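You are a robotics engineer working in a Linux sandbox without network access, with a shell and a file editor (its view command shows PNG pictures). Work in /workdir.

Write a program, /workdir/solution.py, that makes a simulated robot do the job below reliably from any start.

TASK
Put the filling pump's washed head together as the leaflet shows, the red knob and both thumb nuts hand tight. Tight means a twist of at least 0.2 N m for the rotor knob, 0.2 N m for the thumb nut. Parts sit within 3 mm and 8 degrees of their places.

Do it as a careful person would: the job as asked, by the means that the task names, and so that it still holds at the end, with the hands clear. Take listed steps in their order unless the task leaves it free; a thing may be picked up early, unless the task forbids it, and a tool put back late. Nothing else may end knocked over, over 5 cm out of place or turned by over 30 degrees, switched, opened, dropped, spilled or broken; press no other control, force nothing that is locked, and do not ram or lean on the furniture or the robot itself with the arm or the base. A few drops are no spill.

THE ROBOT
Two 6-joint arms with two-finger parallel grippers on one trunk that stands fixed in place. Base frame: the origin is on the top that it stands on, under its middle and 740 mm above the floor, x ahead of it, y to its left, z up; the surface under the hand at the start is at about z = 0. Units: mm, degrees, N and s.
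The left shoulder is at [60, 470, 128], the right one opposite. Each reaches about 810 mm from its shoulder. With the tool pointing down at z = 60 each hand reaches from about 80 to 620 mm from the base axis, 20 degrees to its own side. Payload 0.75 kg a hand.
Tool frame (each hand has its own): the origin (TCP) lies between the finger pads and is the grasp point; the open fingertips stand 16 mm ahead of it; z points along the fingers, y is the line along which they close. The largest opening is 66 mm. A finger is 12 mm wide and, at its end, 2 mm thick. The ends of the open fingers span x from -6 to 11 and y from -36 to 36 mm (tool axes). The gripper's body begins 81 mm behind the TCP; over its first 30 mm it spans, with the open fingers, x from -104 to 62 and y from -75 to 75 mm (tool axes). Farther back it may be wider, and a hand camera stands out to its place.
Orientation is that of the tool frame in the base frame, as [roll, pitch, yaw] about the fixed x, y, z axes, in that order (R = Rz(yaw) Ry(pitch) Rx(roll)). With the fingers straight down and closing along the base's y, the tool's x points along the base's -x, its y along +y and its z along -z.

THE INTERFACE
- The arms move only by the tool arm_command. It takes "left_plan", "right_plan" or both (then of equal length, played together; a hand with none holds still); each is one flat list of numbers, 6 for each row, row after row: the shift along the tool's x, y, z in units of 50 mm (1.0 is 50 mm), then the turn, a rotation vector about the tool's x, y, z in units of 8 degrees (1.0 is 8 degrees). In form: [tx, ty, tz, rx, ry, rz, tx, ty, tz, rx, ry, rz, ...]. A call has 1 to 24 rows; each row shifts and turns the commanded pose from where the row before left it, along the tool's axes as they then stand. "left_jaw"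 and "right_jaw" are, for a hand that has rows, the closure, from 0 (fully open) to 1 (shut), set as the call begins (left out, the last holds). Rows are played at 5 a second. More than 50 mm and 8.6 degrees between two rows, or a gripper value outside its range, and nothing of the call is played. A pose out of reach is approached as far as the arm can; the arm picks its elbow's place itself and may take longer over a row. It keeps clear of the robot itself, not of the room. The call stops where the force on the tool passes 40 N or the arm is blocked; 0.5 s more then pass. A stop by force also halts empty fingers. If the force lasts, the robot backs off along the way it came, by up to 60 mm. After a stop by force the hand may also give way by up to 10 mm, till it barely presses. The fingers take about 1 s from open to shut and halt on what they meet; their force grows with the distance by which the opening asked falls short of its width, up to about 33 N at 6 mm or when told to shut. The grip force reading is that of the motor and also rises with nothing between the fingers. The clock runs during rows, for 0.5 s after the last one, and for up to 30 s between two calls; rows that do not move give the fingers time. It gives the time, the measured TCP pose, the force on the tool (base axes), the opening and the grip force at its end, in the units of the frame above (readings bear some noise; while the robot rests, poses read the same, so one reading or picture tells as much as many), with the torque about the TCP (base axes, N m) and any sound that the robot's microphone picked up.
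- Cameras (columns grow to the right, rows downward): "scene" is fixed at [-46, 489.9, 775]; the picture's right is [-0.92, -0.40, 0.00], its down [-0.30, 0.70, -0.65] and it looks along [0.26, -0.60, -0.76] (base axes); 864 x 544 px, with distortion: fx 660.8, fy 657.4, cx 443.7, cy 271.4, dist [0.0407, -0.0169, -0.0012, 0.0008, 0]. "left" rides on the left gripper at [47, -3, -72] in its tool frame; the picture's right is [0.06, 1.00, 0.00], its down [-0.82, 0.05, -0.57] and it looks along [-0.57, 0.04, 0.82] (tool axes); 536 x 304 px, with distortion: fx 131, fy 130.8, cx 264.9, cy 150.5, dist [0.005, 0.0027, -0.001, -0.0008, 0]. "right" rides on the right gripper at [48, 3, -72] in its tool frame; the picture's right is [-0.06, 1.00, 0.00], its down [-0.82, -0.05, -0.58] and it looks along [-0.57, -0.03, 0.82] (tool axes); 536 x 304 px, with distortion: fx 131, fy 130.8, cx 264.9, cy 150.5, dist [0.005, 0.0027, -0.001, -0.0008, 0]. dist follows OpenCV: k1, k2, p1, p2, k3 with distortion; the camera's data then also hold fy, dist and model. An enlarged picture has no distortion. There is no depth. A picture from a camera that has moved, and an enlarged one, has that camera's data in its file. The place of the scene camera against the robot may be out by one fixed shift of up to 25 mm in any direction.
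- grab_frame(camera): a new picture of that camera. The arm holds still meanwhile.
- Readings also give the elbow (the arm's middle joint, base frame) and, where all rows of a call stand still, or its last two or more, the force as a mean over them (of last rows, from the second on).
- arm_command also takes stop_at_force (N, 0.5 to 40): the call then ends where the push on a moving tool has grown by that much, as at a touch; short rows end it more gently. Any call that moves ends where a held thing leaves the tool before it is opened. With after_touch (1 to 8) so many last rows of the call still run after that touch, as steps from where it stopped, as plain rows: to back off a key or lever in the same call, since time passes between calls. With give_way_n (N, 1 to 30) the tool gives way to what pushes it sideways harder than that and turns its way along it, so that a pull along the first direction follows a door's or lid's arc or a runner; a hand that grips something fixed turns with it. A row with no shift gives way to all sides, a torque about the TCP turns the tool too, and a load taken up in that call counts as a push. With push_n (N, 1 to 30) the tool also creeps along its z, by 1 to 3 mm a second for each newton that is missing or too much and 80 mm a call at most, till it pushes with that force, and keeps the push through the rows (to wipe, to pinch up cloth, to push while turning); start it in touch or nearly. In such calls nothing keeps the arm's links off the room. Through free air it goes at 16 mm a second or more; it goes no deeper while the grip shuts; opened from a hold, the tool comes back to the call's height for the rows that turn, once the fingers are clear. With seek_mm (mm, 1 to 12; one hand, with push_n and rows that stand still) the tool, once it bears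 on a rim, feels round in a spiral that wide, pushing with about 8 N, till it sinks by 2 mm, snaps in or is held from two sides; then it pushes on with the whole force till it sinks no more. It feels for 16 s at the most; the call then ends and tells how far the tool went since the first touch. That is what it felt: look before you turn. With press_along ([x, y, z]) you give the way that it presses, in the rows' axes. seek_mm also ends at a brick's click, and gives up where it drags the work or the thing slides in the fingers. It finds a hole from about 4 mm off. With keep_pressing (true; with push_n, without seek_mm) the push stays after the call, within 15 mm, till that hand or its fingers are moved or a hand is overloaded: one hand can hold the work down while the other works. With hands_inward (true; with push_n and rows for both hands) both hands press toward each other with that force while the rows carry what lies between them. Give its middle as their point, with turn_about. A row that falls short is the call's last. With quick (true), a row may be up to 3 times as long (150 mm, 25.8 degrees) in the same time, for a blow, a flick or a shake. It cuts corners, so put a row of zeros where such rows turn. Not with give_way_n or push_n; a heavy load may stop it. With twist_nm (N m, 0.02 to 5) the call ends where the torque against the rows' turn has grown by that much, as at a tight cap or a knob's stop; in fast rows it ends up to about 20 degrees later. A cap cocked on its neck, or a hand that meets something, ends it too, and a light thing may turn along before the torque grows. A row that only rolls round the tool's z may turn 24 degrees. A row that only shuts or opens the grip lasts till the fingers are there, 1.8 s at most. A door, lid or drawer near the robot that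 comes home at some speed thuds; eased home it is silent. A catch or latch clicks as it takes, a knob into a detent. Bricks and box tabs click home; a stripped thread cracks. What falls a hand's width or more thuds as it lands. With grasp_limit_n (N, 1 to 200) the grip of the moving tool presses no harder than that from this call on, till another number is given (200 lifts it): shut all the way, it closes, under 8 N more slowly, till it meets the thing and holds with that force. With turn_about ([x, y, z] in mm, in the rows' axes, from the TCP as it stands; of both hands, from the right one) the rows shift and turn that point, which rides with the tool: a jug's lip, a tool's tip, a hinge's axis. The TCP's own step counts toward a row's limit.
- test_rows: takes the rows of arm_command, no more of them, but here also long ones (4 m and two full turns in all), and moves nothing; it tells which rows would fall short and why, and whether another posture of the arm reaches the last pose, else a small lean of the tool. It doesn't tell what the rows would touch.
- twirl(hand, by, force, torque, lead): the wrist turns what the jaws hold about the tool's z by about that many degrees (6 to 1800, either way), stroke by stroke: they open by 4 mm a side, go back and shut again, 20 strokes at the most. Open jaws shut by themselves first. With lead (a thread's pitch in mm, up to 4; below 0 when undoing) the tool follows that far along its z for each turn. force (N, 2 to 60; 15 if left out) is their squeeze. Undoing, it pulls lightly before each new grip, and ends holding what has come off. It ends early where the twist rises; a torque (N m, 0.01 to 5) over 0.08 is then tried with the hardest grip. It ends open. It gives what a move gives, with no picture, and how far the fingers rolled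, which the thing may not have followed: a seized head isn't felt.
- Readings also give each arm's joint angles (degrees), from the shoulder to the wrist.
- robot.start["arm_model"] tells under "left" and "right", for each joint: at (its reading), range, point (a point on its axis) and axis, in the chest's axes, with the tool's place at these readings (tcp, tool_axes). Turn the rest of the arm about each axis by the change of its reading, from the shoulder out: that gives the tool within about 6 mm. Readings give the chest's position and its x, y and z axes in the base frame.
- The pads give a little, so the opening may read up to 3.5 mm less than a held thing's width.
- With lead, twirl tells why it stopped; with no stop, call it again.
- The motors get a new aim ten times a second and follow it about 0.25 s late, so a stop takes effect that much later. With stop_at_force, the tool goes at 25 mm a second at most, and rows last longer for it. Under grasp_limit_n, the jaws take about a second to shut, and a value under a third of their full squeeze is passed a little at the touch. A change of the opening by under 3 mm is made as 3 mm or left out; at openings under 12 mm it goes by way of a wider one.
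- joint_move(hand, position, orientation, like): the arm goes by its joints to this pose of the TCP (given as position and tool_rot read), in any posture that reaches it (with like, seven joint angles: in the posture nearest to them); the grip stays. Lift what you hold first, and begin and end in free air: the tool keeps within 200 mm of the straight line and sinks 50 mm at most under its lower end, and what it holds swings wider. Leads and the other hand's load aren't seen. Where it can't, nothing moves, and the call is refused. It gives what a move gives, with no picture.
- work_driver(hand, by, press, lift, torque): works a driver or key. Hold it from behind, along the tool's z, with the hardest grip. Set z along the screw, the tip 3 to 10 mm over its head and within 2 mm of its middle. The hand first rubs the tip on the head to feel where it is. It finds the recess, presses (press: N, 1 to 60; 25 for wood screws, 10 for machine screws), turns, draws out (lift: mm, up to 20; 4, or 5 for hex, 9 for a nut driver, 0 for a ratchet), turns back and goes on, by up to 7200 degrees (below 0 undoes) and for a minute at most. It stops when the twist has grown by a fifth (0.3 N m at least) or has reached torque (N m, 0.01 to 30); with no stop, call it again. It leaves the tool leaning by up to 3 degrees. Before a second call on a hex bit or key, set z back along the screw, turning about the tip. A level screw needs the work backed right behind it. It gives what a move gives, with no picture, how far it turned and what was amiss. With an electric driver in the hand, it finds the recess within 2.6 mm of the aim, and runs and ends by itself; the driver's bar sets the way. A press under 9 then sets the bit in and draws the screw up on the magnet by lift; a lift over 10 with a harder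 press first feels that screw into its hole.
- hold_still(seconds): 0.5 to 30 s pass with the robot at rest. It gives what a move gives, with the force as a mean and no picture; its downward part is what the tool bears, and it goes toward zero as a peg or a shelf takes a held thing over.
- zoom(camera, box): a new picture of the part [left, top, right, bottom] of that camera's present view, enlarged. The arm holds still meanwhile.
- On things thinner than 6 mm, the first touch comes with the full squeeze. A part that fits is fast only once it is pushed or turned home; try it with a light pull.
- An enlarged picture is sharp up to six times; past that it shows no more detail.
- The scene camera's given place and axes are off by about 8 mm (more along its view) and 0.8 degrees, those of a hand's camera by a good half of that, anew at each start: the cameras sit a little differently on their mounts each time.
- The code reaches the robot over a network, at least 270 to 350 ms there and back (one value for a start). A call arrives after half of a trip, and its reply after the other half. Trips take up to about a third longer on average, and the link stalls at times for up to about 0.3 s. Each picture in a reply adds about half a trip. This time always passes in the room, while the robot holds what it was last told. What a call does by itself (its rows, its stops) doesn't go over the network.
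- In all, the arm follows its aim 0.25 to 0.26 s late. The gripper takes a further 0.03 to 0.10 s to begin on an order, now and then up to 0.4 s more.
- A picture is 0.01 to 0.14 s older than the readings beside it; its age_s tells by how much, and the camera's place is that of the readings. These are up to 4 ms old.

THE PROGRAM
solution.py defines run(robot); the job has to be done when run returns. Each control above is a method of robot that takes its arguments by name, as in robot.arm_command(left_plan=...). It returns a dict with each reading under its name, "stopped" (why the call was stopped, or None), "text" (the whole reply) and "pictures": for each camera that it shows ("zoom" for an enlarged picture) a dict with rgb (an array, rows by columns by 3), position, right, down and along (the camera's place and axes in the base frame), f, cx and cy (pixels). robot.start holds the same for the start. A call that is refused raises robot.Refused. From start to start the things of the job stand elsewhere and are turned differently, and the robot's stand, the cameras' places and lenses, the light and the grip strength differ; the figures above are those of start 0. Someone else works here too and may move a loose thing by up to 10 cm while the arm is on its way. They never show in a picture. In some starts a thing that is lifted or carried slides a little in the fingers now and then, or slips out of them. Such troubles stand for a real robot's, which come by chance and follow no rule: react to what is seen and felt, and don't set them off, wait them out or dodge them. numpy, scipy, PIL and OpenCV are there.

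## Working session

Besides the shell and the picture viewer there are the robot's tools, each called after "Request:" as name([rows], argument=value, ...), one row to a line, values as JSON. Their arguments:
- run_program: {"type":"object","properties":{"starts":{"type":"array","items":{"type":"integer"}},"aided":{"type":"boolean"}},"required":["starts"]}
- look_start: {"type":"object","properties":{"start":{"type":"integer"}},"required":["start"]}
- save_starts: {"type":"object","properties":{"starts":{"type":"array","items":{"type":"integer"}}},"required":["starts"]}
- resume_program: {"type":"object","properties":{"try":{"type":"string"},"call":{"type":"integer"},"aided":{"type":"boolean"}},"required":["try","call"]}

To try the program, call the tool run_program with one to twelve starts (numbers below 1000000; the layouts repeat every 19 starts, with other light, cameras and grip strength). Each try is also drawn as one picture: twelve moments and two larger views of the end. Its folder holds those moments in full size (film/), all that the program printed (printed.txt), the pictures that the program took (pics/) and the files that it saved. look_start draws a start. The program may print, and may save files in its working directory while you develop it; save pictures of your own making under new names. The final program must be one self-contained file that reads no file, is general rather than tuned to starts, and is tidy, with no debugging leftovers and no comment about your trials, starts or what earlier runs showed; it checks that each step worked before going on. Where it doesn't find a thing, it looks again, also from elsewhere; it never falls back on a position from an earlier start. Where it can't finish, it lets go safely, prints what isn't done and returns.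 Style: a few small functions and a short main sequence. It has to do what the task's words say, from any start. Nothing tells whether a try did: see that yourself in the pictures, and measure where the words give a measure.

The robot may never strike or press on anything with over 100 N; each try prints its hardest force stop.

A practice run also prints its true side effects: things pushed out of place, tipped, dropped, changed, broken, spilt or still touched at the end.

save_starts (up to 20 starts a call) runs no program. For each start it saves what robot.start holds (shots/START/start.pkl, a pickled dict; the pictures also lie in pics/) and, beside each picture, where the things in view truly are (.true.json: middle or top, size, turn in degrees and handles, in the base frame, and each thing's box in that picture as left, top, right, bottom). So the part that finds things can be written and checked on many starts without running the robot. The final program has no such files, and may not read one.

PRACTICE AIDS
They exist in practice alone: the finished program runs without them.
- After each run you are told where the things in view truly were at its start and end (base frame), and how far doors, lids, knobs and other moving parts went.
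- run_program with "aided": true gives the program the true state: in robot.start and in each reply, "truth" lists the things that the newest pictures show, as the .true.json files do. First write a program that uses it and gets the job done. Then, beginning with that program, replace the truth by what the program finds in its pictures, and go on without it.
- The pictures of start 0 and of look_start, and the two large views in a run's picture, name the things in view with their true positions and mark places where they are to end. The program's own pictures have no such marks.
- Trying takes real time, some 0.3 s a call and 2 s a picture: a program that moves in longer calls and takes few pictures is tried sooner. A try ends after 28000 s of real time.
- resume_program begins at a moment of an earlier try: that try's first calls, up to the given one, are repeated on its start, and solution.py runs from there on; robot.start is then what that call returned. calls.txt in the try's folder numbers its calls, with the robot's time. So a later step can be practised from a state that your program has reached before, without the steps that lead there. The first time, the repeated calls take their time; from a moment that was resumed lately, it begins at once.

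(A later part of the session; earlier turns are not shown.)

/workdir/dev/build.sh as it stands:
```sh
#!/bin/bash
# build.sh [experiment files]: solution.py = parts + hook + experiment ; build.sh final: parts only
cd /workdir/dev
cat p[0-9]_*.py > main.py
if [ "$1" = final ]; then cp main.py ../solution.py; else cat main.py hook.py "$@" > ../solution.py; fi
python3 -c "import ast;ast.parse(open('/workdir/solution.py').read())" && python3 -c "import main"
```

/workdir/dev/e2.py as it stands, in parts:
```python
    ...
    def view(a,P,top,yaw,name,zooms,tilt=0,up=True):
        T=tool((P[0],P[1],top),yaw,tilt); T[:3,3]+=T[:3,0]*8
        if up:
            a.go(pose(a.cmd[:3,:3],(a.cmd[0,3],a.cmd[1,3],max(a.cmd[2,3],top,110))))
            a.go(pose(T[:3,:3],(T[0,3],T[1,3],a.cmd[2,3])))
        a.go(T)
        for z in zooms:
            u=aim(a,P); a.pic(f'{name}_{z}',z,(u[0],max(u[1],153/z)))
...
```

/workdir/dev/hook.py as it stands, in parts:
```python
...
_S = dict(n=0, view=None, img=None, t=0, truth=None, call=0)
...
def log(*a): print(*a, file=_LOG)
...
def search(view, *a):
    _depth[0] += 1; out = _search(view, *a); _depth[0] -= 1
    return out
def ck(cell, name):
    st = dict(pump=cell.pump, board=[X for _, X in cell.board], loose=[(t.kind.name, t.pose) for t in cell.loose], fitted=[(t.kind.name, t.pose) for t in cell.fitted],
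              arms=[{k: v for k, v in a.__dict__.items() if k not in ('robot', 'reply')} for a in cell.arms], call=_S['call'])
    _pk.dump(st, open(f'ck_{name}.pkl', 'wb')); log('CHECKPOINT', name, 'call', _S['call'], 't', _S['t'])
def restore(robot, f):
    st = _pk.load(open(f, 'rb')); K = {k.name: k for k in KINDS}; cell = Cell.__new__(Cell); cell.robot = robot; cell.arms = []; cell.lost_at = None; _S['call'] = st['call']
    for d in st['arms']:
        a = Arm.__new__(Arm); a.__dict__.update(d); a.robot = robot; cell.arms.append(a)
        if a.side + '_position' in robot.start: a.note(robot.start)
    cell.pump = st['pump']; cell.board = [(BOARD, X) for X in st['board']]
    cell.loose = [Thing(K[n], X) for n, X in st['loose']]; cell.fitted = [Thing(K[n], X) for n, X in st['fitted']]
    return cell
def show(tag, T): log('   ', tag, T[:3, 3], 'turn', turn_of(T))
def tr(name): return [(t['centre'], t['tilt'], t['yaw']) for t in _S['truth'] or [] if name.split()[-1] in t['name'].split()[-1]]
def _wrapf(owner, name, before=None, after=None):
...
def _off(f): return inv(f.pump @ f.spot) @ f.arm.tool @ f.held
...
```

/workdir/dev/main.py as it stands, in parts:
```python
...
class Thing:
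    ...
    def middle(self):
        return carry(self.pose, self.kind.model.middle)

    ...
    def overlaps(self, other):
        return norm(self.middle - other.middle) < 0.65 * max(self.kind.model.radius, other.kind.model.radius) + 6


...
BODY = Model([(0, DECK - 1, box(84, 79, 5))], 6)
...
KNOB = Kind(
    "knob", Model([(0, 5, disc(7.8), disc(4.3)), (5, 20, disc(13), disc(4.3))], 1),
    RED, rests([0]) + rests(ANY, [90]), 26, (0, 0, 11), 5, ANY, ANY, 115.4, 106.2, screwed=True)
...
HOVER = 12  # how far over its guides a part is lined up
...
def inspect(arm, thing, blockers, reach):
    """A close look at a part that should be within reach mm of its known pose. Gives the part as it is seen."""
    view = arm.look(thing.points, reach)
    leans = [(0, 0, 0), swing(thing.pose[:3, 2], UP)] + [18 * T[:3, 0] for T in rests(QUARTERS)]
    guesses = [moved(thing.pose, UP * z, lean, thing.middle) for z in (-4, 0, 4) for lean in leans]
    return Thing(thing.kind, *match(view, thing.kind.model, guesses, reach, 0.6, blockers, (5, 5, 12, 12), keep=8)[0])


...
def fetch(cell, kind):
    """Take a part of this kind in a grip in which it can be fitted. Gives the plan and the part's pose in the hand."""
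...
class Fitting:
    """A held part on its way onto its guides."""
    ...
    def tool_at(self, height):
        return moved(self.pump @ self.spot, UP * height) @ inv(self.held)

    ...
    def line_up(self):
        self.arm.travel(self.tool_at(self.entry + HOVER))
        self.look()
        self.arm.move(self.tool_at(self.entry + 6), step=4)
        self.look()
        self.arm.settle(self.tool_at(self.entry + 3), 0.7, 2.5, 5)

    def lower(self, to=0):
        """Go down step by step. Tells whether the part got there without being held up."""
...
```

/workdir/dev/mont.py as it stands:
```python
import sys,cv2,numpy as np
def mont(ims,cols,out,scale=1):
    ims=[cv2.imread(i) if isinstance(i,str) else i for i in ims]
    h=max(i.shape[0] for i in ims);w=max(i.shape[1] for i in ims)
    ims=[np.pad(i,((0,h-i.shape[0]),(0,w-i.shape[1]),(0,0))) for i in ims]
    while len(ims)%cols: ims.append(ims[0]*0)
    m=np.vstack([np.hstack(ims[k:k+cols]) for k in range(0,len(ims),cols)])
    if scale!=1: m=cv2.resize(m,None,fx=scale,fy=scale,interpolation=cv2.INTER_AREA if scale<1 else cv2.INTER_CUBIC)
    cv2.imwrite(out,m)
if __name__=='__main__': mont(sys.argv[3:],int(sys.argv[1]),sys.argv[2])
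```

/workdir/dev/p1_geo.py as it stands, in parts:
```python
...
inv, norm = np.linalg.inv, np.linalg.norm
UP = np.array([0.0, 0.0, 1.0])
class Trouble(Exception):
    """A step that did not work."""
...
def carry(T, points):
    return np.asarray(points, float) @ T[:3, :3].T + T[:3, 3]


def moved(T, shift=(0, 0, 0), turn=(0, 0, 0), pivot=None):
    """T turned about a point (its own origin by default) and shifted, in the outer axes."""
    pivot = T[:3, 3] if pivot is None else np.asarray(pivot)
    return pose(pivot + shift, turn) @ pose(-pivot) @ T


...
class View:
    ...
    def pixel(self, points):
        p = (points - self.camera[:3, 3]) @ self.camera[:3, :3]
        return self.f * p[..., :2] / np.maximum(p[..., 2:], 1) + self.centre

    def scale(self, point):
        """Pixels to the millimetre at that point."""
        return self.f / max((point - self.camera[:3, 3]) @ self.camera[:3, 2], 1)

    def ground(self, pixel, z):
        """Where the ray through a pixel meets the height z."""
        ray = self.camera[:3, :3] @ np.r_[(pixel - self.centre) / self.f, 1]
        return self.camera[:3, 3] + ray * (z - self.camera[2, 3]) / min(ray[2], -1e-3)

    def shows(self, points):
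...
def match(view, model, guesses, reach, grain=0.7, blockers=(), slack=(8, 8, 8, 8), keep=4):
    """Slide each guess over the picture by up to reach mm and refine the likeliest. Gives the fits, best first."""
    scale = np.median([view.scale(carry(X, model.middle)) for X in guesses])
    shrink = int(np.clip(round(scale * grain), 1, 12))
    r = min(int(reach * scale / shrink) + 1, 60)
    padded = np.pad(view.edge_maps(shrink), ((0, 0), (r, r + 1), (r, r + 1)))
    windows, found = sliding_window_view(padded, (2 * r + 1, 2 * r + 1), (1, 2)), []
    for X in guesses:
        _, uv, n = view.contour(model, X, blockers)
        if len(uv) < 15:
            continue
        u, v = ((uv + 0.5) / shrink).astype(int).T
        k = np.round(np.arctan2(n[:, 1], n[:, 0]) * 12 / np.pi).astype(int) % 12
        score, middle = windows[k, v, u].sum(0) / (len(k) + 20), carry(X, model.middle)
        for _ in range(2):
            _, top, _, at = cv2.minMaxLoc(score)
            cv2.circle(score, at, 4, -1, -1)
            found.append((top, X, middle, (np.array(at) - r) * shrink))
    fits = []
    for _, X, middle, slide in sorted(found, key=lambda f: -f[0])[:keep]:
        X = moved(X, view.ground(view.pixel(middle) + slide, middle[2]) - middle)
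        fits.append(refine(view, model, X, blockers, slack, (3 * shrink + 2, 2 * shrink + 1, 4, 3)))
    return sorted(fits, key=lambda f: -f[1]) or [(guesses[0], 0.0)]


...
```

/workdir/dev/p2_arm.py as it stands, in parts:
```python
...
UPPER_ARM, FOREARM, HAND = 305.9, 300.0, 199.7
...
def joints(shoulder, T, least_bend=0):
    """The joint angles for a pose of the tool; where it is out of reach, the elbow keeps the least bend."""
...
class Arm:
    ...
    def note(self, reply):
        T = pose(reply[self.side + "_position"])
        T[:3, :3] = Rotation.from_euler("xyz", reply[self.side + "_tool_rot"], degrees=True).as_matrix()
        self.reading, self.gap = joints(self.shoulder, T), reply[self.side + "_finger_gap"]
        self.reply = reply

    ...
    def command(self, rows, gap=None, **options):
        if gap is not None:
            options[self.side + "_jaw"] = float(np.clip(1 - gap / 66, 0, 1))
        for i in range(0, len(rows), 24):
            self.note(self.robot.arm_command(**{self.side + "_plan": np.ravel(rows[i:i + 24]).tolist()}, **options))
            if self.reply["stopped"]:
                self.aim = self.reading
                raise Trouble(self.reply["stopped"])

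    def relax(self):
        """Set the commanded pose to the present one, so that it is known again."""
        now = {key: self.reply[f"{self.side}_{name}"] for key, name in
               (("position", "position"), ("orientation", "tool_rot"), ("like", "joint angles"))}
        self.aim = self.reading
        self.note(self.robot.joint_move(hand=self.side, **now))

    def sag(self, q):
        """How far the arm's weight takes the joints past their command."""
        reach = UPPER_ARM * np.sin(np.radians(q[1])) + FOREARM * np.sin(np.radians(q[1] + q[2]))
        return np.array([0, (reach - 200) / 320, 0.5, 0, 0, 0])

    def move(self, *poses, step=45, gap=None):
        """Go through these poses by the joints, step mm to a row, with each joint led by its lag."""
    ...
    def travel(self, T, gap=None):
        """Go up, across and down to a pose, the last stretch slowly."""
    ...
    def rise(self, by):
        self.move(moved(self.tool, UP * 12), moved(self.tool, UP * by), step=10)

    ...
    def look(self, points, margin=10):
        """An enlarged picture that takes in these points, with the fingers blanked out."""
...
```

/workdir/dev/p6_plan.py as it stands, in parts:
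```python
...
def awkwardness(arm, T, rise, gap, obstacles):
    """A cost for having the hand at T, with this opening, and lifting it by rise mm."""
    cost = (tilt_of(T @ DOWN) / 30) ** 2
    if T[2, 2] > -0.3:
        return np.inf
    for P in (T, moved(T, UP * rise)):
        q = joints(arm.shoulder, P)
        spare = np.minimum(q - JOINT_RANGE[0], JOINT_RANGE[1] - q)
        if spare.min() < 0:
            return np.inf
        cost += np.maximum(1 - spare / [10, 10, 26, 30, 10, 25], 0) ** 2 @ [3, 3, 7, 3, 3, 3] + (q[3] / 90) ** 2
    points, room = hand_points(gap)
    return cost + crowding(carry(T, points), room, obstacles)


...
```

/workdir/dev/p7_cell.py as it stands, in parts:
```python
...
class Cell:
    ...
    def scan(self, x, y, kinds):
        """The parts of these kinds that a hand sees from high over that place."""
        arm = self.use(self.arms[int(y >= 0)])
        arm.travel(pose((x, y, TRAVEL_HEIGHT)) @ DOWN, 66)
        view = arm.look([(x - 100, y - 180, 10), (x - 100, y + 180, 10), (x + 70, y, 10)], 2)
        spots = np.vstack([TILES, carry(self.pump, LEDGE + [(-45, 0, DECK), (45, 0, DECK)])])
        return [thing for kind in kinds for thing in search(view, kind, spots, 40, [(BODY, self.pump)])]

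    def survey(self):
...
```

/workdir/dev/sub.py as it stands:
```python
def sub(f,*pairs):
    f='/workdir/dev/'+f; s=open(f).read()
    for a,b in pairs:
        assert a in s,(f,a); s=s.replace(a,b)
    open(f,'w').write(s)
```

View /tmp/m.png

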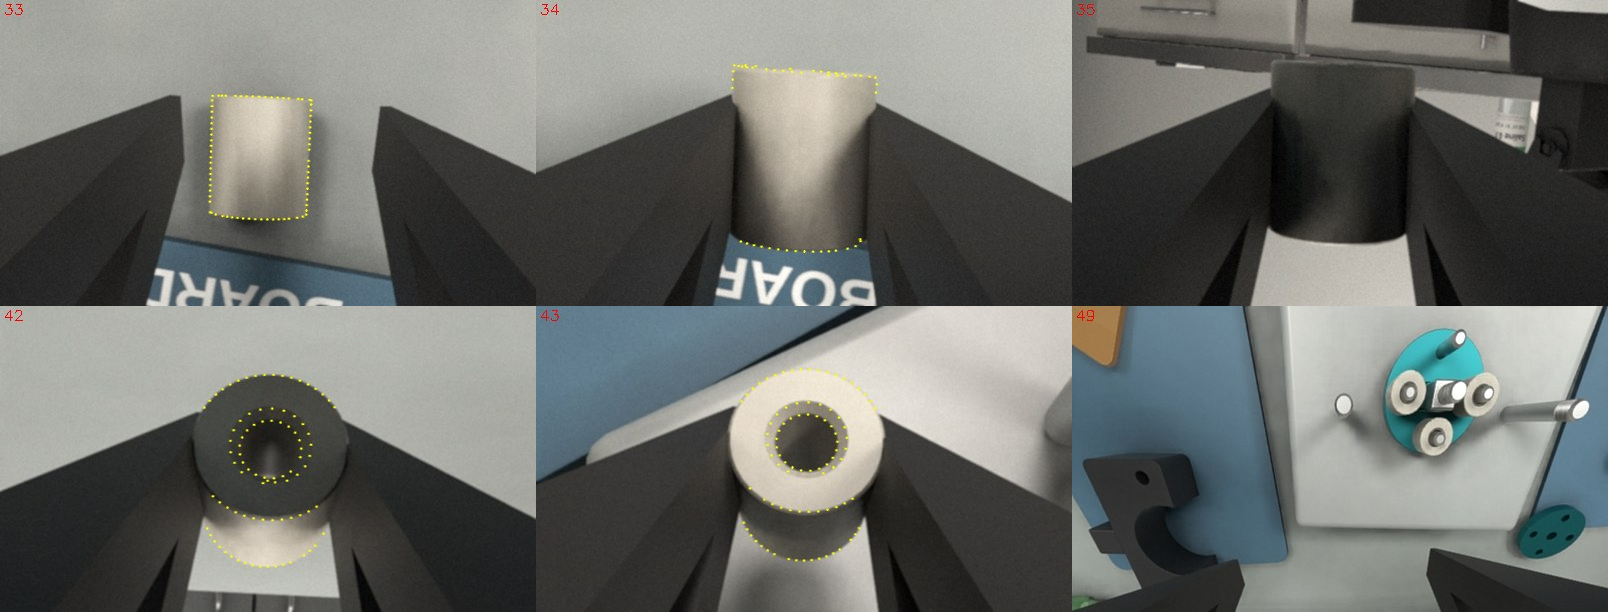

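```bash
cd /workdir; grep -h -o "out of reach.*" runs/*/log.txt | cut -c1-330 | sort | uniq -c | sort -rn | head -20; grep -h "out of reach" runs/*/log.txt | cut -c1-80 | head -30; grep -n "#19[2-4]" runs/013_start2/log.txt | cut -c1-600; sed -n 190,196p runs/013_start2/calls.txt | cut -c1-400
```

```text
      1 out of reach, approached as far as the arm can: row 1 (row 1: the arm would meet the robot's body; short by 4.0 mm and 0.0 degrees)
  #193 353.9  L=1 | [169.6, -110.0, 101.7] F [-1.5, -2.5, 3.7] M [0.14, 0.0, 0.3
253:  #192 352.9  L=19 | [168.3, -110.9, 111.1] F [-0.1, -1.4, 3.0] M [0.1, 0.02, 0.29] g 14.7 32.6  
254:  #193 353.9  L=1 | [169.6, -110.0, 101.7] F [-1.5, -2.5, 3.7] M [0.14, 0.0, 0.32] g 14.7 33.0  left hand out of reach, approached as far as the arm can: row 1 (row 1: the arm would meet the robot's body; short by 4.0 mm and 0.0 degrees)
190 347.8 s arm_command
191 348.1 s zoom
192 352.9 s arm_command
193 353.9 s arm_command
194 354.2 s zoom
195 355.5 s joint_move
196 357.9 s arm_command
```

View /workdir/runs/013_start2/film.png

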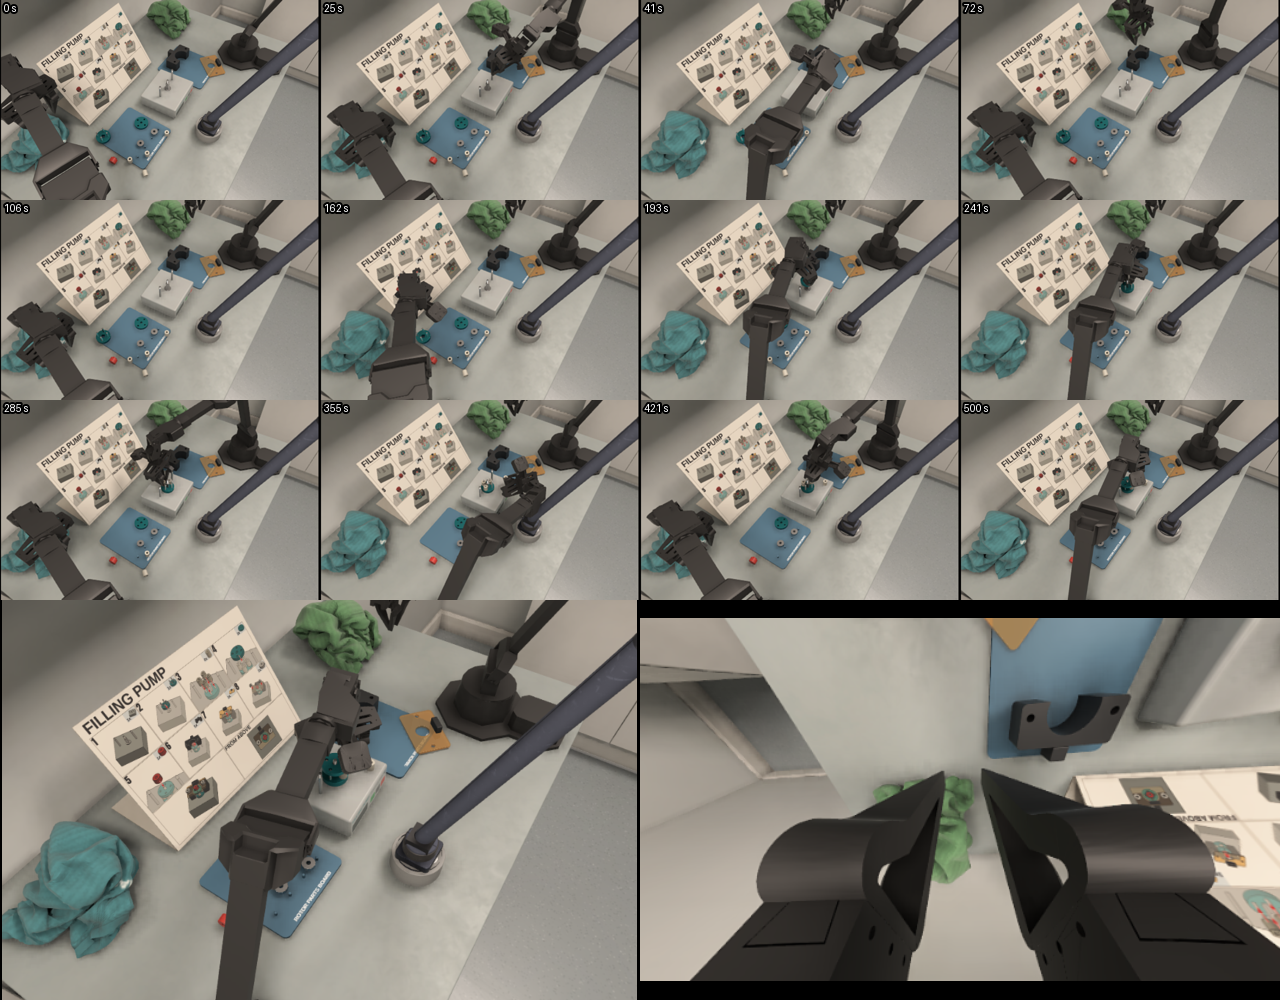

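```bash
cd /workdir/dev
python3 - <<'E'
from sub import sub
sub('p1_geo.py',('''    def ground(self, pixel, z):
        """Where the ray through a pixel meets the height z."""
        ray = self.camera[:3, :3] @ np.r_[(pixel - self.centre) / self.f, 1]
        return self.camera[:3, 3] + ray * (z - self.camera[2, 3]) / min(ray[2], -1e-3)
''','''    def shift(self, point, pixels):
        """The step that moves a point by so many pixels: a level one, unless the camera sees it from the side."""
        old = point - self.camera[:3, 3]
        new = old + self.camera[:3, :2] @ pixels / self.scale(point)
        return new * (old[2] / new[2] if new[2] < -0.3 * norm(new) else 1) - old
'''),("moved(X, view.ground(view.pixel(middle) + slide, middle[2]) - middle)","moved(X, view.shift(middle, slide))"))
sub('p6_plan.py',('''    if T[2, 2] > -0.3:
        return np.inf
''','''    wrist = carry(T, -HAND * UP)
    if T[2, 2] > -0.3 or (wrist[0] < 65 and wrist[1] * arm.sign < 90):
        return np.inf
'''))
sub('p2_arm.py',('''                raise Trouble(self.reply["stopped"])
''','''                raise Trouble(self.reply["stopped"])
            if "out of reach" in self.reply["text"]:
                self.relax()
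                raise Trouble(f"the {self.side} arm fell short")
'''))
sub('p7_cell.py',('''        return [thing for kind in kinds for thing in search(view, kind, spots, 40, [(BODY, self.pump)])]
''','''        fitted = [Thing(thing.kind, self.pump @ thing.pose) for thing in self.fitted]
        return [thing for kind in kinds for thing in search(view, kind, spots, 40, [(BODY, self.pump)])
                if not any(other.kind is kind and thing.overlaps(other) for other in fitted)]
'''))
E
grep -n "ground(" *.py | grep -v "^main\|^lib0\|^geo\|^e[0-9]"
cat > e8.py <<'E'
def tw(arm, **k):
    r = arm.robot.twirl(hand=arm.side, **k); arm.note(r); arm.aim = arm.reading
    log('TWIRL', r['stopped'], {a: b for a, b in r.items() if a not in _STD and a not in ('text', 'pictures')})
    return r
def experiment(robot):
    cell = restore(robot, '/workdir/runs/013_start0/ck_6.pkl')
    plan, held = fetch(cell, KNOB)
    f = Fitting(cell, KNOB, plan, held); arm = f.arm
    f.line_up(); f.lower(); f.look(); log('truth', tr('knob')); show('off', _off(f))
    ck(cell, 'k')
    for by in (180, 360, 720, 1800, 1800):
        r = tw(arm, by=by, force=15, torque=0.3, lead=1.25)
        seen = inspect(arm, Thing(KNOB, arm.tool @ f.held), [], 8)
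        log('truth', tr('knob'), arm.reading); show('off', _off(f)); show('seen', inv(f.pump @ f.spot) @ seen.pose)
    arm.rise(40)
E
./build.sh e8.py
```

```text
(no output)
```

Request:
resume_program(try="013_start0", call=298, aided=true)

```text
start 0: the program ran to its end; ended at 655 s after 34 calls; force stops 0; side effects: none; picture: runs/014_start0/film.png
truly, at the start (base frame, mm): filling pump middle [224.0, -56.0, 62.0], turned -94.0 degrees; pump rotor middle [340.0, 197.0, 24.0], turned 84.0 degrees; pump roller middle [100.0, 205.0, 8.0], turned 92.0 degrees; pump roller middle [211.0, 192.0, 16.0], turned -113.0 degrees; pump roller middle [102.0, 125.0, 8.0], turned 98.0 degrees; pump roller middle [135.0, 90.0, 16.0], turned -170.0 degrees; rotor disc middle [332.0, 88.0, 10.0], turned 81.0 degrees; tube track middle [305.0, -282.0, 29.0], turned 176.0 degrees; pump cover middle [118.0, -265.0, 18.0], turned 144.0 degrees; rotor knob middle [211.0, 123.0, 16.0], turned -180.0 degrees; thumb nut middle [208.0, 269.0, 8.0], turned 119.0 degrees; thumb nut middle [265.0, 132.0, 13.0], turned 81.0 degrees; rotor parts board middle [225.0, 165.0, 8.0], turned -90.0 degrees; filling pump leaflet middle [521.0, -120.0, 133.0], turned -92.0 degrees; teal t-shirt middle [493.0, 378.0, 44.0], its own corners (two of the hem, then the upper outer ends) [[587.0, 386.0, 4.0], [482.0, 359.0, 2.0], [573.0, 507.0, 12.0], [562.0, 318.0, 1.0]], the middle of its top edge [383.0, 410.0, 5.0], 12% lying open; track parts board middle [235.0, -265.0, 3.0], turned -90.0 degrees
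truly, at the end (base frame, mm):
```

```bash
cd /workdir; ls runs | tail -3; cat runs/014_start0/log.txt | cut -c1-420; cat runs/014_start0/printed.txt
```

```text
013_start0
013_start2
014_start0
  plan left 4 0.6 final
  #299 591.2  L=24 L_jaw=0.45 | [214.5, 118.8, 103.1] F [-0.3, -0.4, 4.4] M [0.12, 0.11, 0.03] g 35.4 0.0  
  #300 592.3  L=1 L_jaw=0.45 | [213.6, 121.5, 71.6] F [0.8, -1.0, 3.5] M [0.22, 0.15, 0.01] g 35.4 0.1  
  #301 593.4  L=1 L_jaw=0.45 | [212.8, 123.1, 58.1] F [0.5, -1.3, 4.7] M [0.23, 0.17, 0.06] g 35.4 0.2  
    v1 KNOB 0.77 at [211.2 121.3  17.3] tilt 1.2 yaw -0.1
  plan left 4 -0.1 final
  pick [211.2 121.3  17.3] 1 truth ([211.0, 123.0, 16.0], 0, -180.0)
  #303 595.9  L=3 L_jaw=0.45 | [212.5, 125.1, 41.9] F [-0.2, -1.2, 3.7] M [0.28, 0.07, -0.02] g 35.4 0.1  
  #304 597.0  L=1 | [212.7, 125.6, 33.4] F [0.7, -1.2, 4.8] M [0.26, 0.12, 0.01] g 35.4 0.1  
  #305 598.1  L=1 | [212.6, 125.9, 27.1] F [0.7, -0.9, 5.1] M [0.28, 0.1, 0.03] g 35.4 0.1  
  #306 600.2  L=5 L_jaw=1.0 | [212.8, 125.8, 26.3] F [0.2, -2.3, 4.3] M [-0.02, 0.01, 0.01] g 24.9 32.7  
  #307 601.9  L=4 | [212.5, 126.2, 61.3] F [0.2, -0.6, -6.8] M [-0.25, -0.13, -0.01] g 24.9 32.9  
    v2 KNOB 0.76 at [210.  121.9  52.9] tilt 2.1 yaw -0.2
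    held [0.4 0.2 0.5] turn [1.3 0.7 0.3]
  #309 605.5  L=9 | [228.6, -51.8, 161.5] F [-0.6, 5.1, 1.2] M [0.2, -0.09, 0.03] g 24.9 32.9  
  #310 606.5  L=1 | [228.7, -52.0, 148.0] F [2.1, -8.0, 4.3] M [0.3, -0.01, -0.01] g 24.9 33.6  
    v3 KNOB 0.72 at [224.9 -55.8 138.6] tilt 1.8 yaw 10.7
    v3 Group 0.53 at [222.5 -57.1  93. ] tilt 0.5 yaw -94.1
    held [ 0.1  0.3 22.3] 5.3 pump [ 0.4  0.4 -0.2] [ 0.4 -0.3  0.1]
  #312 608.4  L=1 | [228.5, -51.7, 138.0] F [7.3, -20.8, 2.8] M [0.21, 0.06, -0.02] g 24.9 33.3  
    v4 KNOB 0.66 at [224.8 -54.9 129.7] tilt 2.7 yaw 11.3
    v4 Group 0.56 at [222.5 -57.1  93.2] tilt 0.8 yaw -93.9
    held [ 0.6  0.9 21.3] 5.2 pump [ 0.8  0.8 -0. ] [ 0.6 -0.5  0.3]
  #314 610.3  L=1 | [223.7, -52.7, 139.0] F [-6.1, 16.7, -3.9] M [-0.2, -0.2, 0.07] g 24.9 32.7  
  #315 611.4  L=1 | [223.6, -53.9, 137.3] F [-5.8, 16.5, -3.2] M [0.29, -0.02, 0.01] g 24.9 32.9  
  #316 612.5  L=1 | [223.1, -53.3, 137.1] F [-3.3, 7.9, -0.9] M [-0.25, -0.2, 0.03] g 24.9 33.3  
  #317 613.6  L=1 | [223.2, -53.7, 137.1] F [-1.9, 3.9, -0.2] M [0.3, 0.13, 0.01] g 24.9 32.8  
  #318 614.8  L=1 | [223.6, -54.0, 137.2] F [0.1, 1.3, 0.6] M [0.14, 0.14, 0.0] g 24.9 32.9  
    lined [-2.3 -0.8 13. ] turn [-0.1  0.1 -0.3]
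  #319 615.9  L=1 | [223.5, -53.7, 134.5] F [4.7, -18.7, 6.5] M [0.32, -0.03, 0.0] g 24.9 33.4  
  #320 617.0  L=1 | [223.6, -53.8, 134.4] F [3.3, -9.1, 14.2] M [0.34, 0.17, -0.01] g 24.9 32.7  
    lowered False [-2.2 -0.8 10.3] turn [-0.5  0.1 -0.1]
    v5 KNOB 0.67 at [219.9 -57.4 126.7] tilt 1.2 yaw 11.0
    v5 Group 0.58 at [222.6 -57.2  93.2] tilt 0.9 yaw -93.8
    held [ 0.9  1.  21.1] 5.5 pump [ 0.9  0.9 -0. ] [ 0.7 -0.5  0.5]
truth [([221.0, -56.0, 126.0], 3, -169.0)]
    off [-2.3 -0.1 10.5] turn [-0.4 -0.1 -0.3]
CHECKPOINT k call 321 t 617.0
  #322 640.8 twirl hand=left by=180 force=15 torque=0.3 lead=1.25 | [223.1, -52.1, 130.1] F [1.9, -4.7, 1.8] M [0.28, -0.03, -0.01] g 0.0 6.3 STOP fingers rolled: 140.0 / strokes: 2 / stopped: the grip shut on nothing
TWIRL the grip shut on nothing {'stopped': 'the grip shut on nothing', 'left_mean force': [1.73, -5.32, 2.58], 'right_mean force': [-0.19, 0.07, 0.18], 'fingers rolled': 140.0, 'strokes': 2}
    v6 KNOB 0.30 at [222.1 -48.8 125.4] tilt 17.1 yaw -76.3
truth [([221.0, -56.0, 126.0], 3, -169.0)] [-71.9  49.8  39.5  -1.9  87.1  96.5]
    off [-2.4  0.3  6.3] turn [ -5.6  -6.4 -87.8]
    seen [ 3.5 10.2  9.8] turn [ 19.1   0.3 -88.2]
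  #324 643.9 twirl hand=left by=360 force=15 torque=0.3 lead=1.25 | [223.1, -52.1, 129.9] F [0.5, -4.1, 1.2] M [0.26, -0.02, -0.02] g 0.0 5.6 STOP fingers rolled: 0.0 / strokes: 0 / stopped: the jaws are shut, and hold nothing
TWIRL the jaws are shut, and hold nothing {'stopped': 'the jaws are shut, and hold nothing', 'left_mean force': [1.28, -4.09, 1.75], 'right_mean force': [-0.13, 0.04, 0.07], 'fingers rolled': 0.0, 'strokes': 0}
    v7 KNOB 0.27 at [221.3 -49.4 123.6] tilt 11.8 yaw -76.6
truth [([221.0, -56.0, 126.0], 3, -169.0)] [-71.9  49.8  39.5  -2.   87.   96.5]
    off [-2.4  0.4  6.1] turn [ -5.6  -6.4 -87.8]
    seen [1.5 9.5 7.7] turn [ 12.8   4.2 -88.1]
  #326 646.9 twirl hand=left by=720 force=15 torque=0.3 lead=1.25 | [223.1, -52.0, 129.7] F [0.2, -2.7, 1.7] M [0.21, -0.02, 0.02] g 0.0 6.6 STOP fingers rolled: 0.0 / strokes: 0 / stopped: the jaws are shut, and hold nothing
TWIRL the jaws are shut, and hold nothing {'stopped': 'the jaws are shut, and hold nothing', 'left_mean force': [0.97, -3.25, 1.69], 'right_mean force': [-0.09, -0.08, 0.07], 'fingers rolled': 0.0, 'strokes': 0}
    v8 KNOB 0.31 at [223.4 -48.  127.6] tilt 14.3 yaw -76.4
truth [([221.0, -56.0, 126.0], 3, -169.0)] [-71.9  49.8  39.5  -2.   87.   96.5]
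    off [-2.3  0.3  5.9] turn [ -5.6  -6.3 -87.8]
    seen [ 4.5 10.4 11.8] turn [ 15.9   1.3 -88.2]
  #328 650.0 twirl hand=left by=1800 force=15 torque=0.3 lead=1.25 | [223.1, -52.0, 129.6] F [0.2, -3.0, 1.9] M [0.22, -0.02, 0.02] g 0.0 6.0 STOP fingers rolled: 0.0 / strokes: 0 / stopped: the jaws are shut, and hold nothing
TWIRL the jaws are shut, and hold nothing {'stopped': 'the jaws are shut, and hold nothing', 'left_mean force': [0.73, -2.54, 1.23], 'right_mean force': [-0.1, -0.04, -0.16], 'fingers rolled': 0.0, 'strokes': 0}
    v9 KNOB 0.26 at [222.3 -48.8 125.7] tilt 4.7 yaw -76.6
truth [([221.0, -56.0, 126.0], 3, -169.0)] [-71.9  49.8  39.6  -2.   87.   96.5]
    off [-2.4  0.3  5.8] turn [ -5.6  -6.3 -87.8]
    seen [0.9 7.6 9.6] turn [ -4.9   2.1 -87.9]
  #330 653.1 twirl hand=left by=1800 force=15 torque=0.3 lead=1.25 | [223.1, -52.2, 129.4] F [1.2, -1.3, 0.4] M [0.14, -0.01, 0.0] g 0.0 5.8 STOP fingers rolled: 0.0 / strokes: 0 / stopped: the jaws are shut, and hold nothing
TWIRL the jaws are shut, and hold nothing {'stopped': 'the jaws are shut, and hold nothing', 'left_mean force': [0.49, -2.04, 1.06], 'right_mean force': [-0.14, -0.05, 0.04], 'fingers rolled': 0.0, 'strokes': 0}
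    v10 KNOB 0.30 at [223.3 -47.7 127.5] tilt 19.9 yaw -76.4
truth [([221.0, -56.0, 126.0], 3, -169.0)] [-71.9  49.7  39.7  -2.   86.9  96.5]
    off [-2.3  0.5  5.6] turn [ -5.6  -6.3 -87.8]
    seen [ 5.6 10.8 12. ] turn [ 21.9  -2.9 -88.5]
  #332 655.2  L=3 | [223.1, -52.7, 179.6] F [-4.9, 16.0, -5.7] M [-0.21, -0.19, -0.02] g 0.0 5.8  
real 136 cpu 3
```

```bash
cd /workdir; python3 dev/mont.py 3 /tmp/m.png runs/014_start0/v00[1-6].jpg; cat runs/014_start0/calls.txt | tail -14; ls runs/014_start0 runs/014_start0/film
```

```text
319 615.9 s arm_command
320 617.0 s arm_command
321 617.4 s zoom
322 640.8 s twirl
323 641.2 s zoom
324 643.9 s twirl
325 644.3 s zoom
326 646.9 s twirl
327 647.4 s zoom
328 650.0 s twirl
329 650.5 s zoom
330 653.1 s twirl
331 653.5 s zoom
332 655.2 s arm_command
runs/014_start0:
calls.txt
ck_k.pkl
film
film.png
log.txt
pics
printed.txt
solution.py
v001.jpg
v001.pkl
v002.jpg
v002.pkl
v003.jpg
v003.pkl
v004.jpg
v004.pkl
v005.jpg
v005.pkl
v006.jpg
v006.pkl
v007.jpg
v007.pkl
v008.jpg
v008.pkl
v009.jpg
v009.pkl
v010.jpg
v010.pkl

runs/014_start0/film:
00_0s.png
01_27s.png
02_52s.png
03_87s.png
04_131s.png
05_169s.png
06_226s.png
07_288s.png
08_359s.png
09_446s.png
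10_553s.png
11_655s.png
```

View /tmp/m.png

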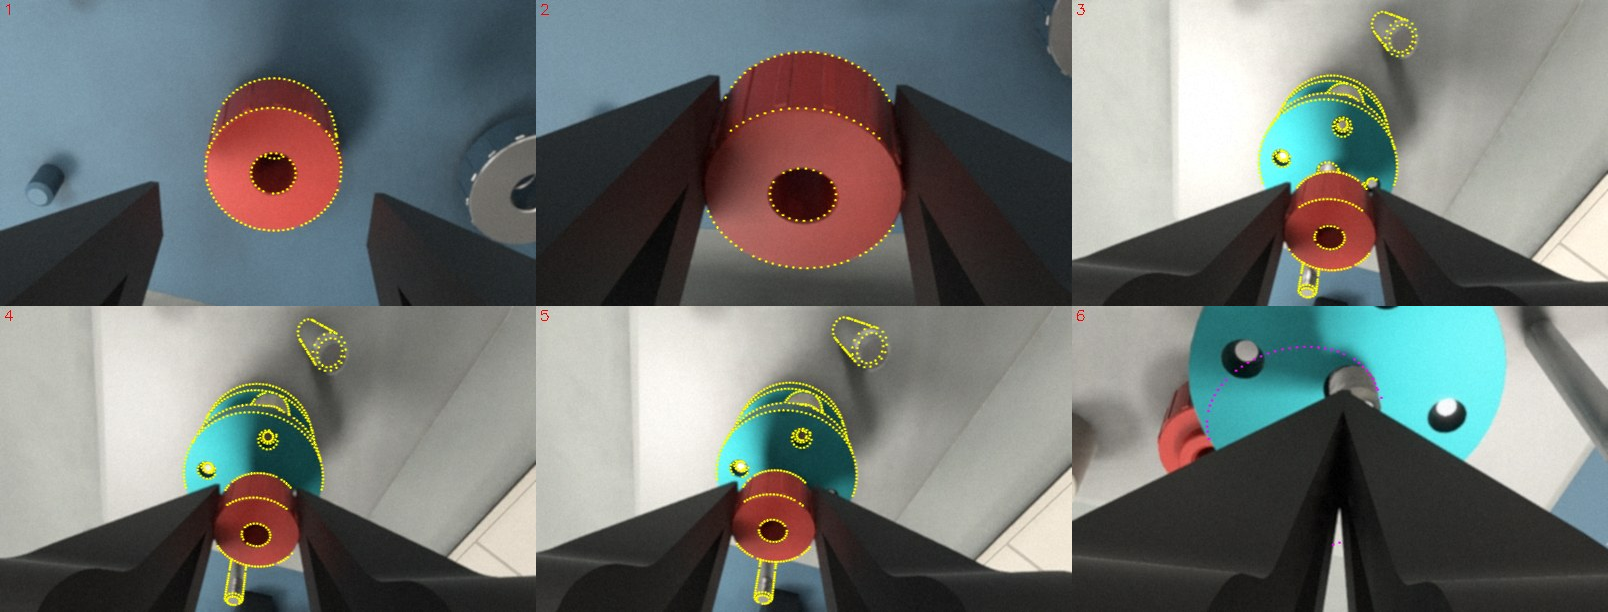

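View /workdir/runs/014_start0/film.png

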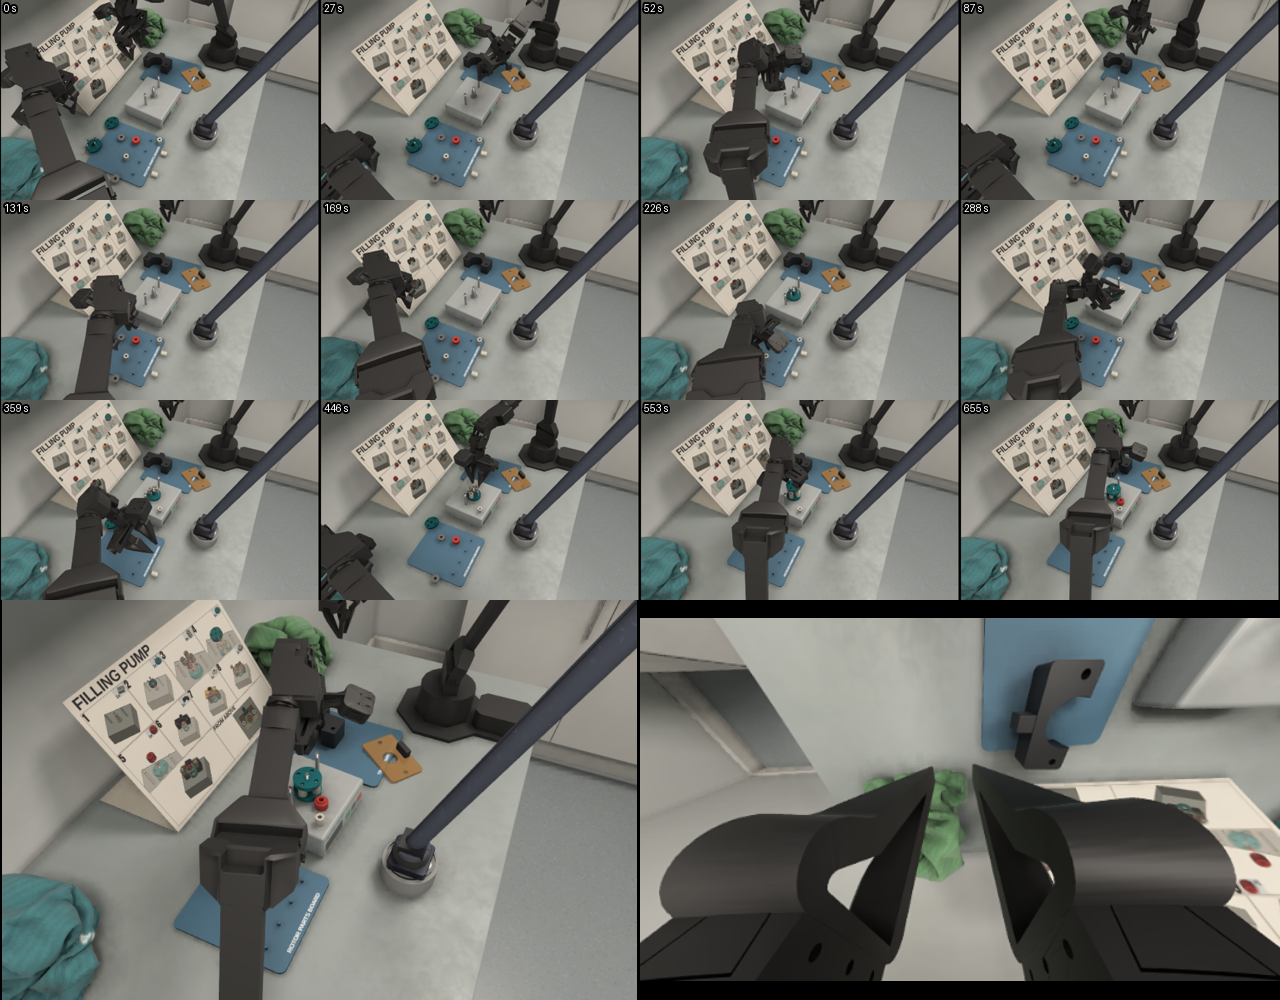

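```bash
cd /workdir/dev
cat >> hook.py <<'E'
def _mv(r, s, *poses, **k):
    if k.get('step', 45) <= 6 and _S.get('joints'):
        g = joints(s.shoulder, poses[-1]) - s.zero_error
        with np.printoptions(precision=2): log('       miss', s.reading - g, 'lead', s.aim - s.reading + s.sag(s.reading), 'lag', s.lag[0, :5], s.lag[1, :5], 'xyz', np.round((s.tool - poses[-1])[:3, 3], 1))
_wrapf(Arm, 'move', None, _mv)
E
cat > e9.py <<'E'
def experiment(robot):
    cell = restore(robot, '/workdir/runs/013_start0/ck_6.pkl'); _S['joints'] = 1
    plan, held = fetch(cell, KNOB)
    f = Fitting(cell, KNOB, plan, held); arm = f.arm
    f.arm.travel(f.tool_at(f.entry + HOVER)); f.look(); ck(cell, 'k'); _pk.dump((f.held, f.spot, f.pump), open('f.pkl', 'wb'))
    T = f.tool_at(f.entry + HOVER + 3)
    for d in [(0,0,0),(2,0,0),(0,0,0),(0,2,0),(0,0,0)]:
        log('goal', d)
        for i in range(4): arm.move(moved(T, d), step=6)
E
./build.sh e9.py
```

```text
(no output)
```

Request:
resume_program(try="013_start0", call=298, aided=true)

```text
start 0: the program ran to its end; ended at 630 s after 33 calls; force stops 0; side effects: pump knob is still touched; picture: runs/015_start0/film.png
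truly, at the start (base frame, mm): filling pump middle [224.0, -56.0, 62.0], turned -94.0 degrees; pump rotor middle [340.0, 197.0, 24.0], turned 84.0 degrees; pump roller middle [100.0, 205.0, 8.0], turned 92.0 degrees; pump roller middle [211.0, 192.0, 16.0], turned -113.0 degrees; pump roller middle [102.0, 125.0, 8.0], turned 98.0 degrees; pump roller middle [135.0, 90.0, 16.0], turned -170.0 degrees; rotor disc middle [332.0, 88.0, 10.0], turned 81.0 degrees; tube track middle [305.0, -282.0, 29.0], turned 176.0 degrees; pump cover middle [118.0, -265.0, 18.0], turned 144.0 degrees; rotor knob middle [211.0, 123.0, 16.0], turned -180.0 degrees; thumb nut middle [208.0, 269.0, 8.0], turned 119.0 degrees; thumb nut middle [265.0, 132.0, 13.0], turned 81.0 degrees; rotor parts board middle [225.0, 165.0, 8.0], turned -90.0 degrees; filling pump leaflet middle [521.0, -120.0, 133.0], turned -92.0 degrees; teal t-shirt middle [493.0, 378.0, 44.0], its own corners (two of the hem, then the upper outer ends) [[587.0, 386.0, 4.0], [482.0, 359.0, 2.0], [573.0, 507.0, 12.0], [562.0, 318.0, 1.0]], the middle of its top edge [383.0, 410.0, 5.0], 12% lying open; track parts board middle [235.0, -265.0, 3.0], turned -90.0 degrees
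truly, at the end (base frame, mm): filling pump middle [224.0, -56.0, 62.0], turned -94.0 degrees; pump rotor middle [224.0, -56.0, 84.0], turned -94.0 degrees; pump roller middle [226.0, -38.0, 86.0], turned 64.0 degrees; pump roller middle [206.0, -55.0, 86.0], turned -93.0 degrees; pump roller middle [172.0, 3.0, 72.0], turned -57.0 degrees; rotor disc middle [224.0, -55.0, 101.0], turned -4.0 degrees; tube track middle [305.0, -282.0, 29.0], turned 176.0 degrees; pump cover middle [118.0, -265.0, 18.0], turned 144.0 degrees; rotor knob middle [222.0, -55.0, 141.0], turned -169.0 degrees; thumb nut middle [208.0, 268.0, 8.0], turned 117.0 degrees; thumb nut middle [265.0, 132.0, 13.0], turned 81.0 degrees; track parts board middle [235.0, -265.0, 3.0], turned -90.0 degrees; green t-shirt middle [482.0, -494.0, 46.0], its own corners (two of the hem, then the upper outer ends) [[383.0, -451.0, 2.0], [415.0, -469.0, 1.0], [385.0, -533.0, 30.0], [385.0, -519.0, 4.0]], the middle of its top edge [540.0, -515.0, 79.0], 12% lying open; rotor parts board middle [225.0, 165.0, 8.0], turned -90.0 degrees; filling pump leaflet middle [521.0, -120.0, 133.0], turned -92.0 degrees
```

```bash
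cd /workdir; grep -E "miss|goal|CHECK|real" runs/015_start0/log.txt | cut -c1-220
```

```text
       miss [-0.06  0.55 -0.78 -0.06  0.53  0.04] lead [-0.06  0.07  0.78 -0.12 -0.56 -0.08] lag [ 0.   -0.87 -0.42  0.19 -0.24] [-0.15  0.4   0.31 -0.22  0.34] xyz [ 0.4 -2.3 -0.1]
       miss [-0.27  0.01 -0.23  0.26  0.17 -0.3 ] lead [ 0.2   0.4   0.54 -0.25 -0.4   0.31] lag [ 0.08 -0.87 -0.42  0.19 -0.3 ] [-0.15  0.4   0.4  -0.23  0.34] xyz [-0.6 -1.2  1. ]
       miss [-0.1   0.13 -0.2   0.23  0.15 -0.14] lead [-0.05  0.28  0.6  -0.04 -0.45  0.19] lag [ 0.08 -0.87 -0.42  0.19 -0.36] [-0.15  0.35  0.48 -0.23  0.34] xyz [ 0.2 -0.5  0. ]
       miss [-0.09 -0.03 -0.08  0.2   0.09 -0.14] lead [-0.05  0.38  0.56 -0.01 -0.45  0.19] lag [ 0.08 -0.87 -0.42  0.19 -0.4 ] [-0.15  0.36  0.51 -0.23  0.34] xyz [ 0.1 -0.3  0.5]
       miss [ 0.22  0.22 -0.23  0.12  0.17  0.36] lead [-0.14 -1.01  0.76  0.07 -0.63 -0.26] lag [ 0.08 -0.85 -0.42  0.14 -0.51] [-0.15  0.55  0.62 -0.3   0.29] xyz [ 2.5  0.6 -0.9]
CHECKPOINT k call 311 t 606.5
goal (0, 0, 0)
       miss [-0.13  0.09  0.36  0.31 -0.23  0.15] lead [-0.02 -0.94  0.26 -0.16 -0.28 -0.05] lag [ 0.08 -0.89 -0.42  0.02 -0.42] [-0.15  0.55  0.48 -0.3   0.29] xyz [-0.3  0.2 -2.8]
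       miss [-0.15 -0.15 -0.1   0.37  0.15  0.13] lead [ 0.   -0.58 -0.32 -0.35  0.13 -0.03] lag [ 0.08 -0.77 -0.38  0.02 -0.42] [-0.15  0.55  0.48 -0.3   0.23] xyz [-0.3  0.2  1.9]
       miss [-0.15 -0.06 -0.28  0.13 -0.03  0.13] lead [ 0.    0.61  0.7  -0.11 -0.39 -0.03] lag [ 0.08 -0.77 -0.38 -0.03 -0.42] [-0.15  0.55  0.48 -0.3   0.23] xyz [-0.7 -1.2  2.1]
       miss [-0.14 -0.11  0.53  0.1  -0.27  0.15] lead [-0.01  0.32 -0.05 -0.13  0.25 -0.05] lag [ 0.08 -0.77 -0.38 -0.03 -0.15] [-0.15  0.55  0.27 -0.3   0.23] xyz [-1.2  0.4 -1.8]
goal (2, 0, 0)
       miss [-0.22 -0.09 -0.18  0.07  0.11  0.07] lead [ 0.07  0.64 -0.2  -0.1   0.12 -0.13] lag [ 0.08 -0.77 -0.31 -0.03 -0.15] [-0.15  0.59  0.27 -0.3   0.18] xyz [-1.8 -0.7  1.8]
       miss [-0.19 -0.1   0.14  0.06 -0.2   0.1 ] lead [ 0.04  0.52  0.12 -0.15  0.07 -0.05] lag [ 0.08 -0.77 -0.31 -0.03 -0.06] [-0.15  0.59  0.21 -0.3   0.18] xyz [-1.5 -0.7  0.2]
       miss [-0.17 -0.02 -0.25  0.06  0.11  0.12] lead [ 0.02  0.48 -0.06 -0.16  0.08 -0.04] lag [ 0.08 -0.77 -0.21 -0.03 -0.06] [-0.15  0.59  0.21 -0.3   0.14] xyz [-1.3 -0.8  1.5]
       miss [-0.18  0.06 -0.44  0.07  0.31  0.12] lead [ 0.02 -0.04  0.65 -0.17 -0.37 -0.02] lag [ 0.08 -0.77 -0.21 -0.03 -0.06] [-0.15  0.59  0.21 -0.3  -0.06] xyz [-1.3 -0.7  1.7]
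goal (0, 0, 0)
       miss [ 0.02  0.17 -0.31 -0.03  0.2   0.31] lead [-0.03 -0.94  0.52 -0.07 -0.26 -0.21] lag [ 0.08 -0.77 -0.21 -0.03 -0.14] [-0.15  0.59  0.34 -0.3  -0.06] xyz [ 0.2 -0.3  0. ]
       miss [ 0.03  0.15 -0.28 -0.03  0.2   0.32] lead [-0.04 -0.91  0.62 -0.17 -0.34 -0.22] lag [ 0.08 -0.77 -0.21 -0.03 -0.14] [-0.15  0.59  0.34 -0.3  -0.06] xyz [ 0.2 -0.2  0.1]
       miss [ 0.02  0.11 -0.26 -0.03  0.21  0.31] lead [-0.03 -0.88  0.6  -0.17 -0.35 -0.21] lag [ 0.08 -0.77 -0.21 -0.03 -0.14] [-0.15  0.59  0.34 -0.3  -0.06] xyz [ 0.1 -0.1  0.3]
       miss [ 0.02  0.11 -0.28 -0.03  0.23  0.31] lead [-0.04 -0.83  0.62 -0.17 -0.37 -0.21] lag [ 0.08 -0.77 -0.21 -0.03 -0.14] [-0.15  0.59  0.34 -0.3  -0.06] xyz [ 0.1 -0.1  0.4]
goal (0, 2, 0)
       miss [-0.05  0.52 -0.37 -0.08  0.21  0.23] lead [-0.03 -1.28  0.7  -0.11 -0.36 -0.13] lag [ 0.08 -0.77 -0.21 -0.03 -0.23] [-0.15  0.59  0.48 -0.3  -0.06] xyz [-0.6 -0.8 -3. ]
       miss [-0.05  0.42 -0.18 -0.08  0.12  0.23] lead [-0.03 -1.18  0.66 -0.17 -0.35 -0.13] lag [ 0.08 -0.77 -0.21 -0.03 -0.23] [-0.15  0.59  0.48 -0.3  -0.06] xyz [-0.7 -0.5 -3.1]
       miss [-0.02  0.28  0.27 -0.08 -0.18  0.27] lead [-0.07 -1.04  0.22 -0.17 -0.05 -0.17] lag [ 0.08 -0.77 -0.21 -0.03 -0.16] [-0.15  0.59  0.38 -0.3  -0.06] xyz [-0.5 -0.  -4.1]
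       miss [-0.05  0.17 -0.1  -0.04 -0.11  0.23] lead [ 0.   -0.93 -0.11 -0.22  0.04 -0.13] lag [ 0.08 -0.77 -0.17 -0.03 -0.16] [-0.15  0.59  0.38 -0.3  -0.06] xyz [-0.4 -0.9 -1. ]
goal (0, 0, 0)
       miss [ 0.02  0.17 -0.27 -0.26 -0.01  0.31] lead [-0.04  0.42  0.1   0.04 -0.05 -0.21] lag [ 0.08 -0.77 -0.06 -0.   -0.16] [-0.15  0.52  0.38 -0.3  -0.06] xyz [-0.4 -1.1 -0.1]
       miss [ 0.03  0.33  0.04 -0.39  0.04  0.33] lead [-0.04 -1.1   0.34  0.09 -0.14 -0.23] lag [ 0.08 -0.77 -0.06 -0.   -0.16] [-0.15  0.52  0.36 -0.3  -0.06] xyz [-1.1 -0.2 -3.4]
       miss [ 0.03  0.19  0.23 -0.4  -0.12  0.33] lead [-0.03 -0.96 -0.15  0.1  -0.01 -0.23] lag [ 0.08 -0.77 -0.06 -0.   -0.16] [-0.15  0.52  0.36 -0.3  -0.06] xyz [-1.2 -0.1 -3.1]
       miss [-0.01  0.25 -0.61 -0.31  0.56  0.29] lead [-0.   -1.01  0.55  0.01 -0.62 -0.19] lag [ 0.08 -0.77  0.18 -0.   -0.16] [-0.15  0.52  0.36 -0.3  -0.27] xyz [-1.1 -0.4  0.8]
real 66 cpu 1
```

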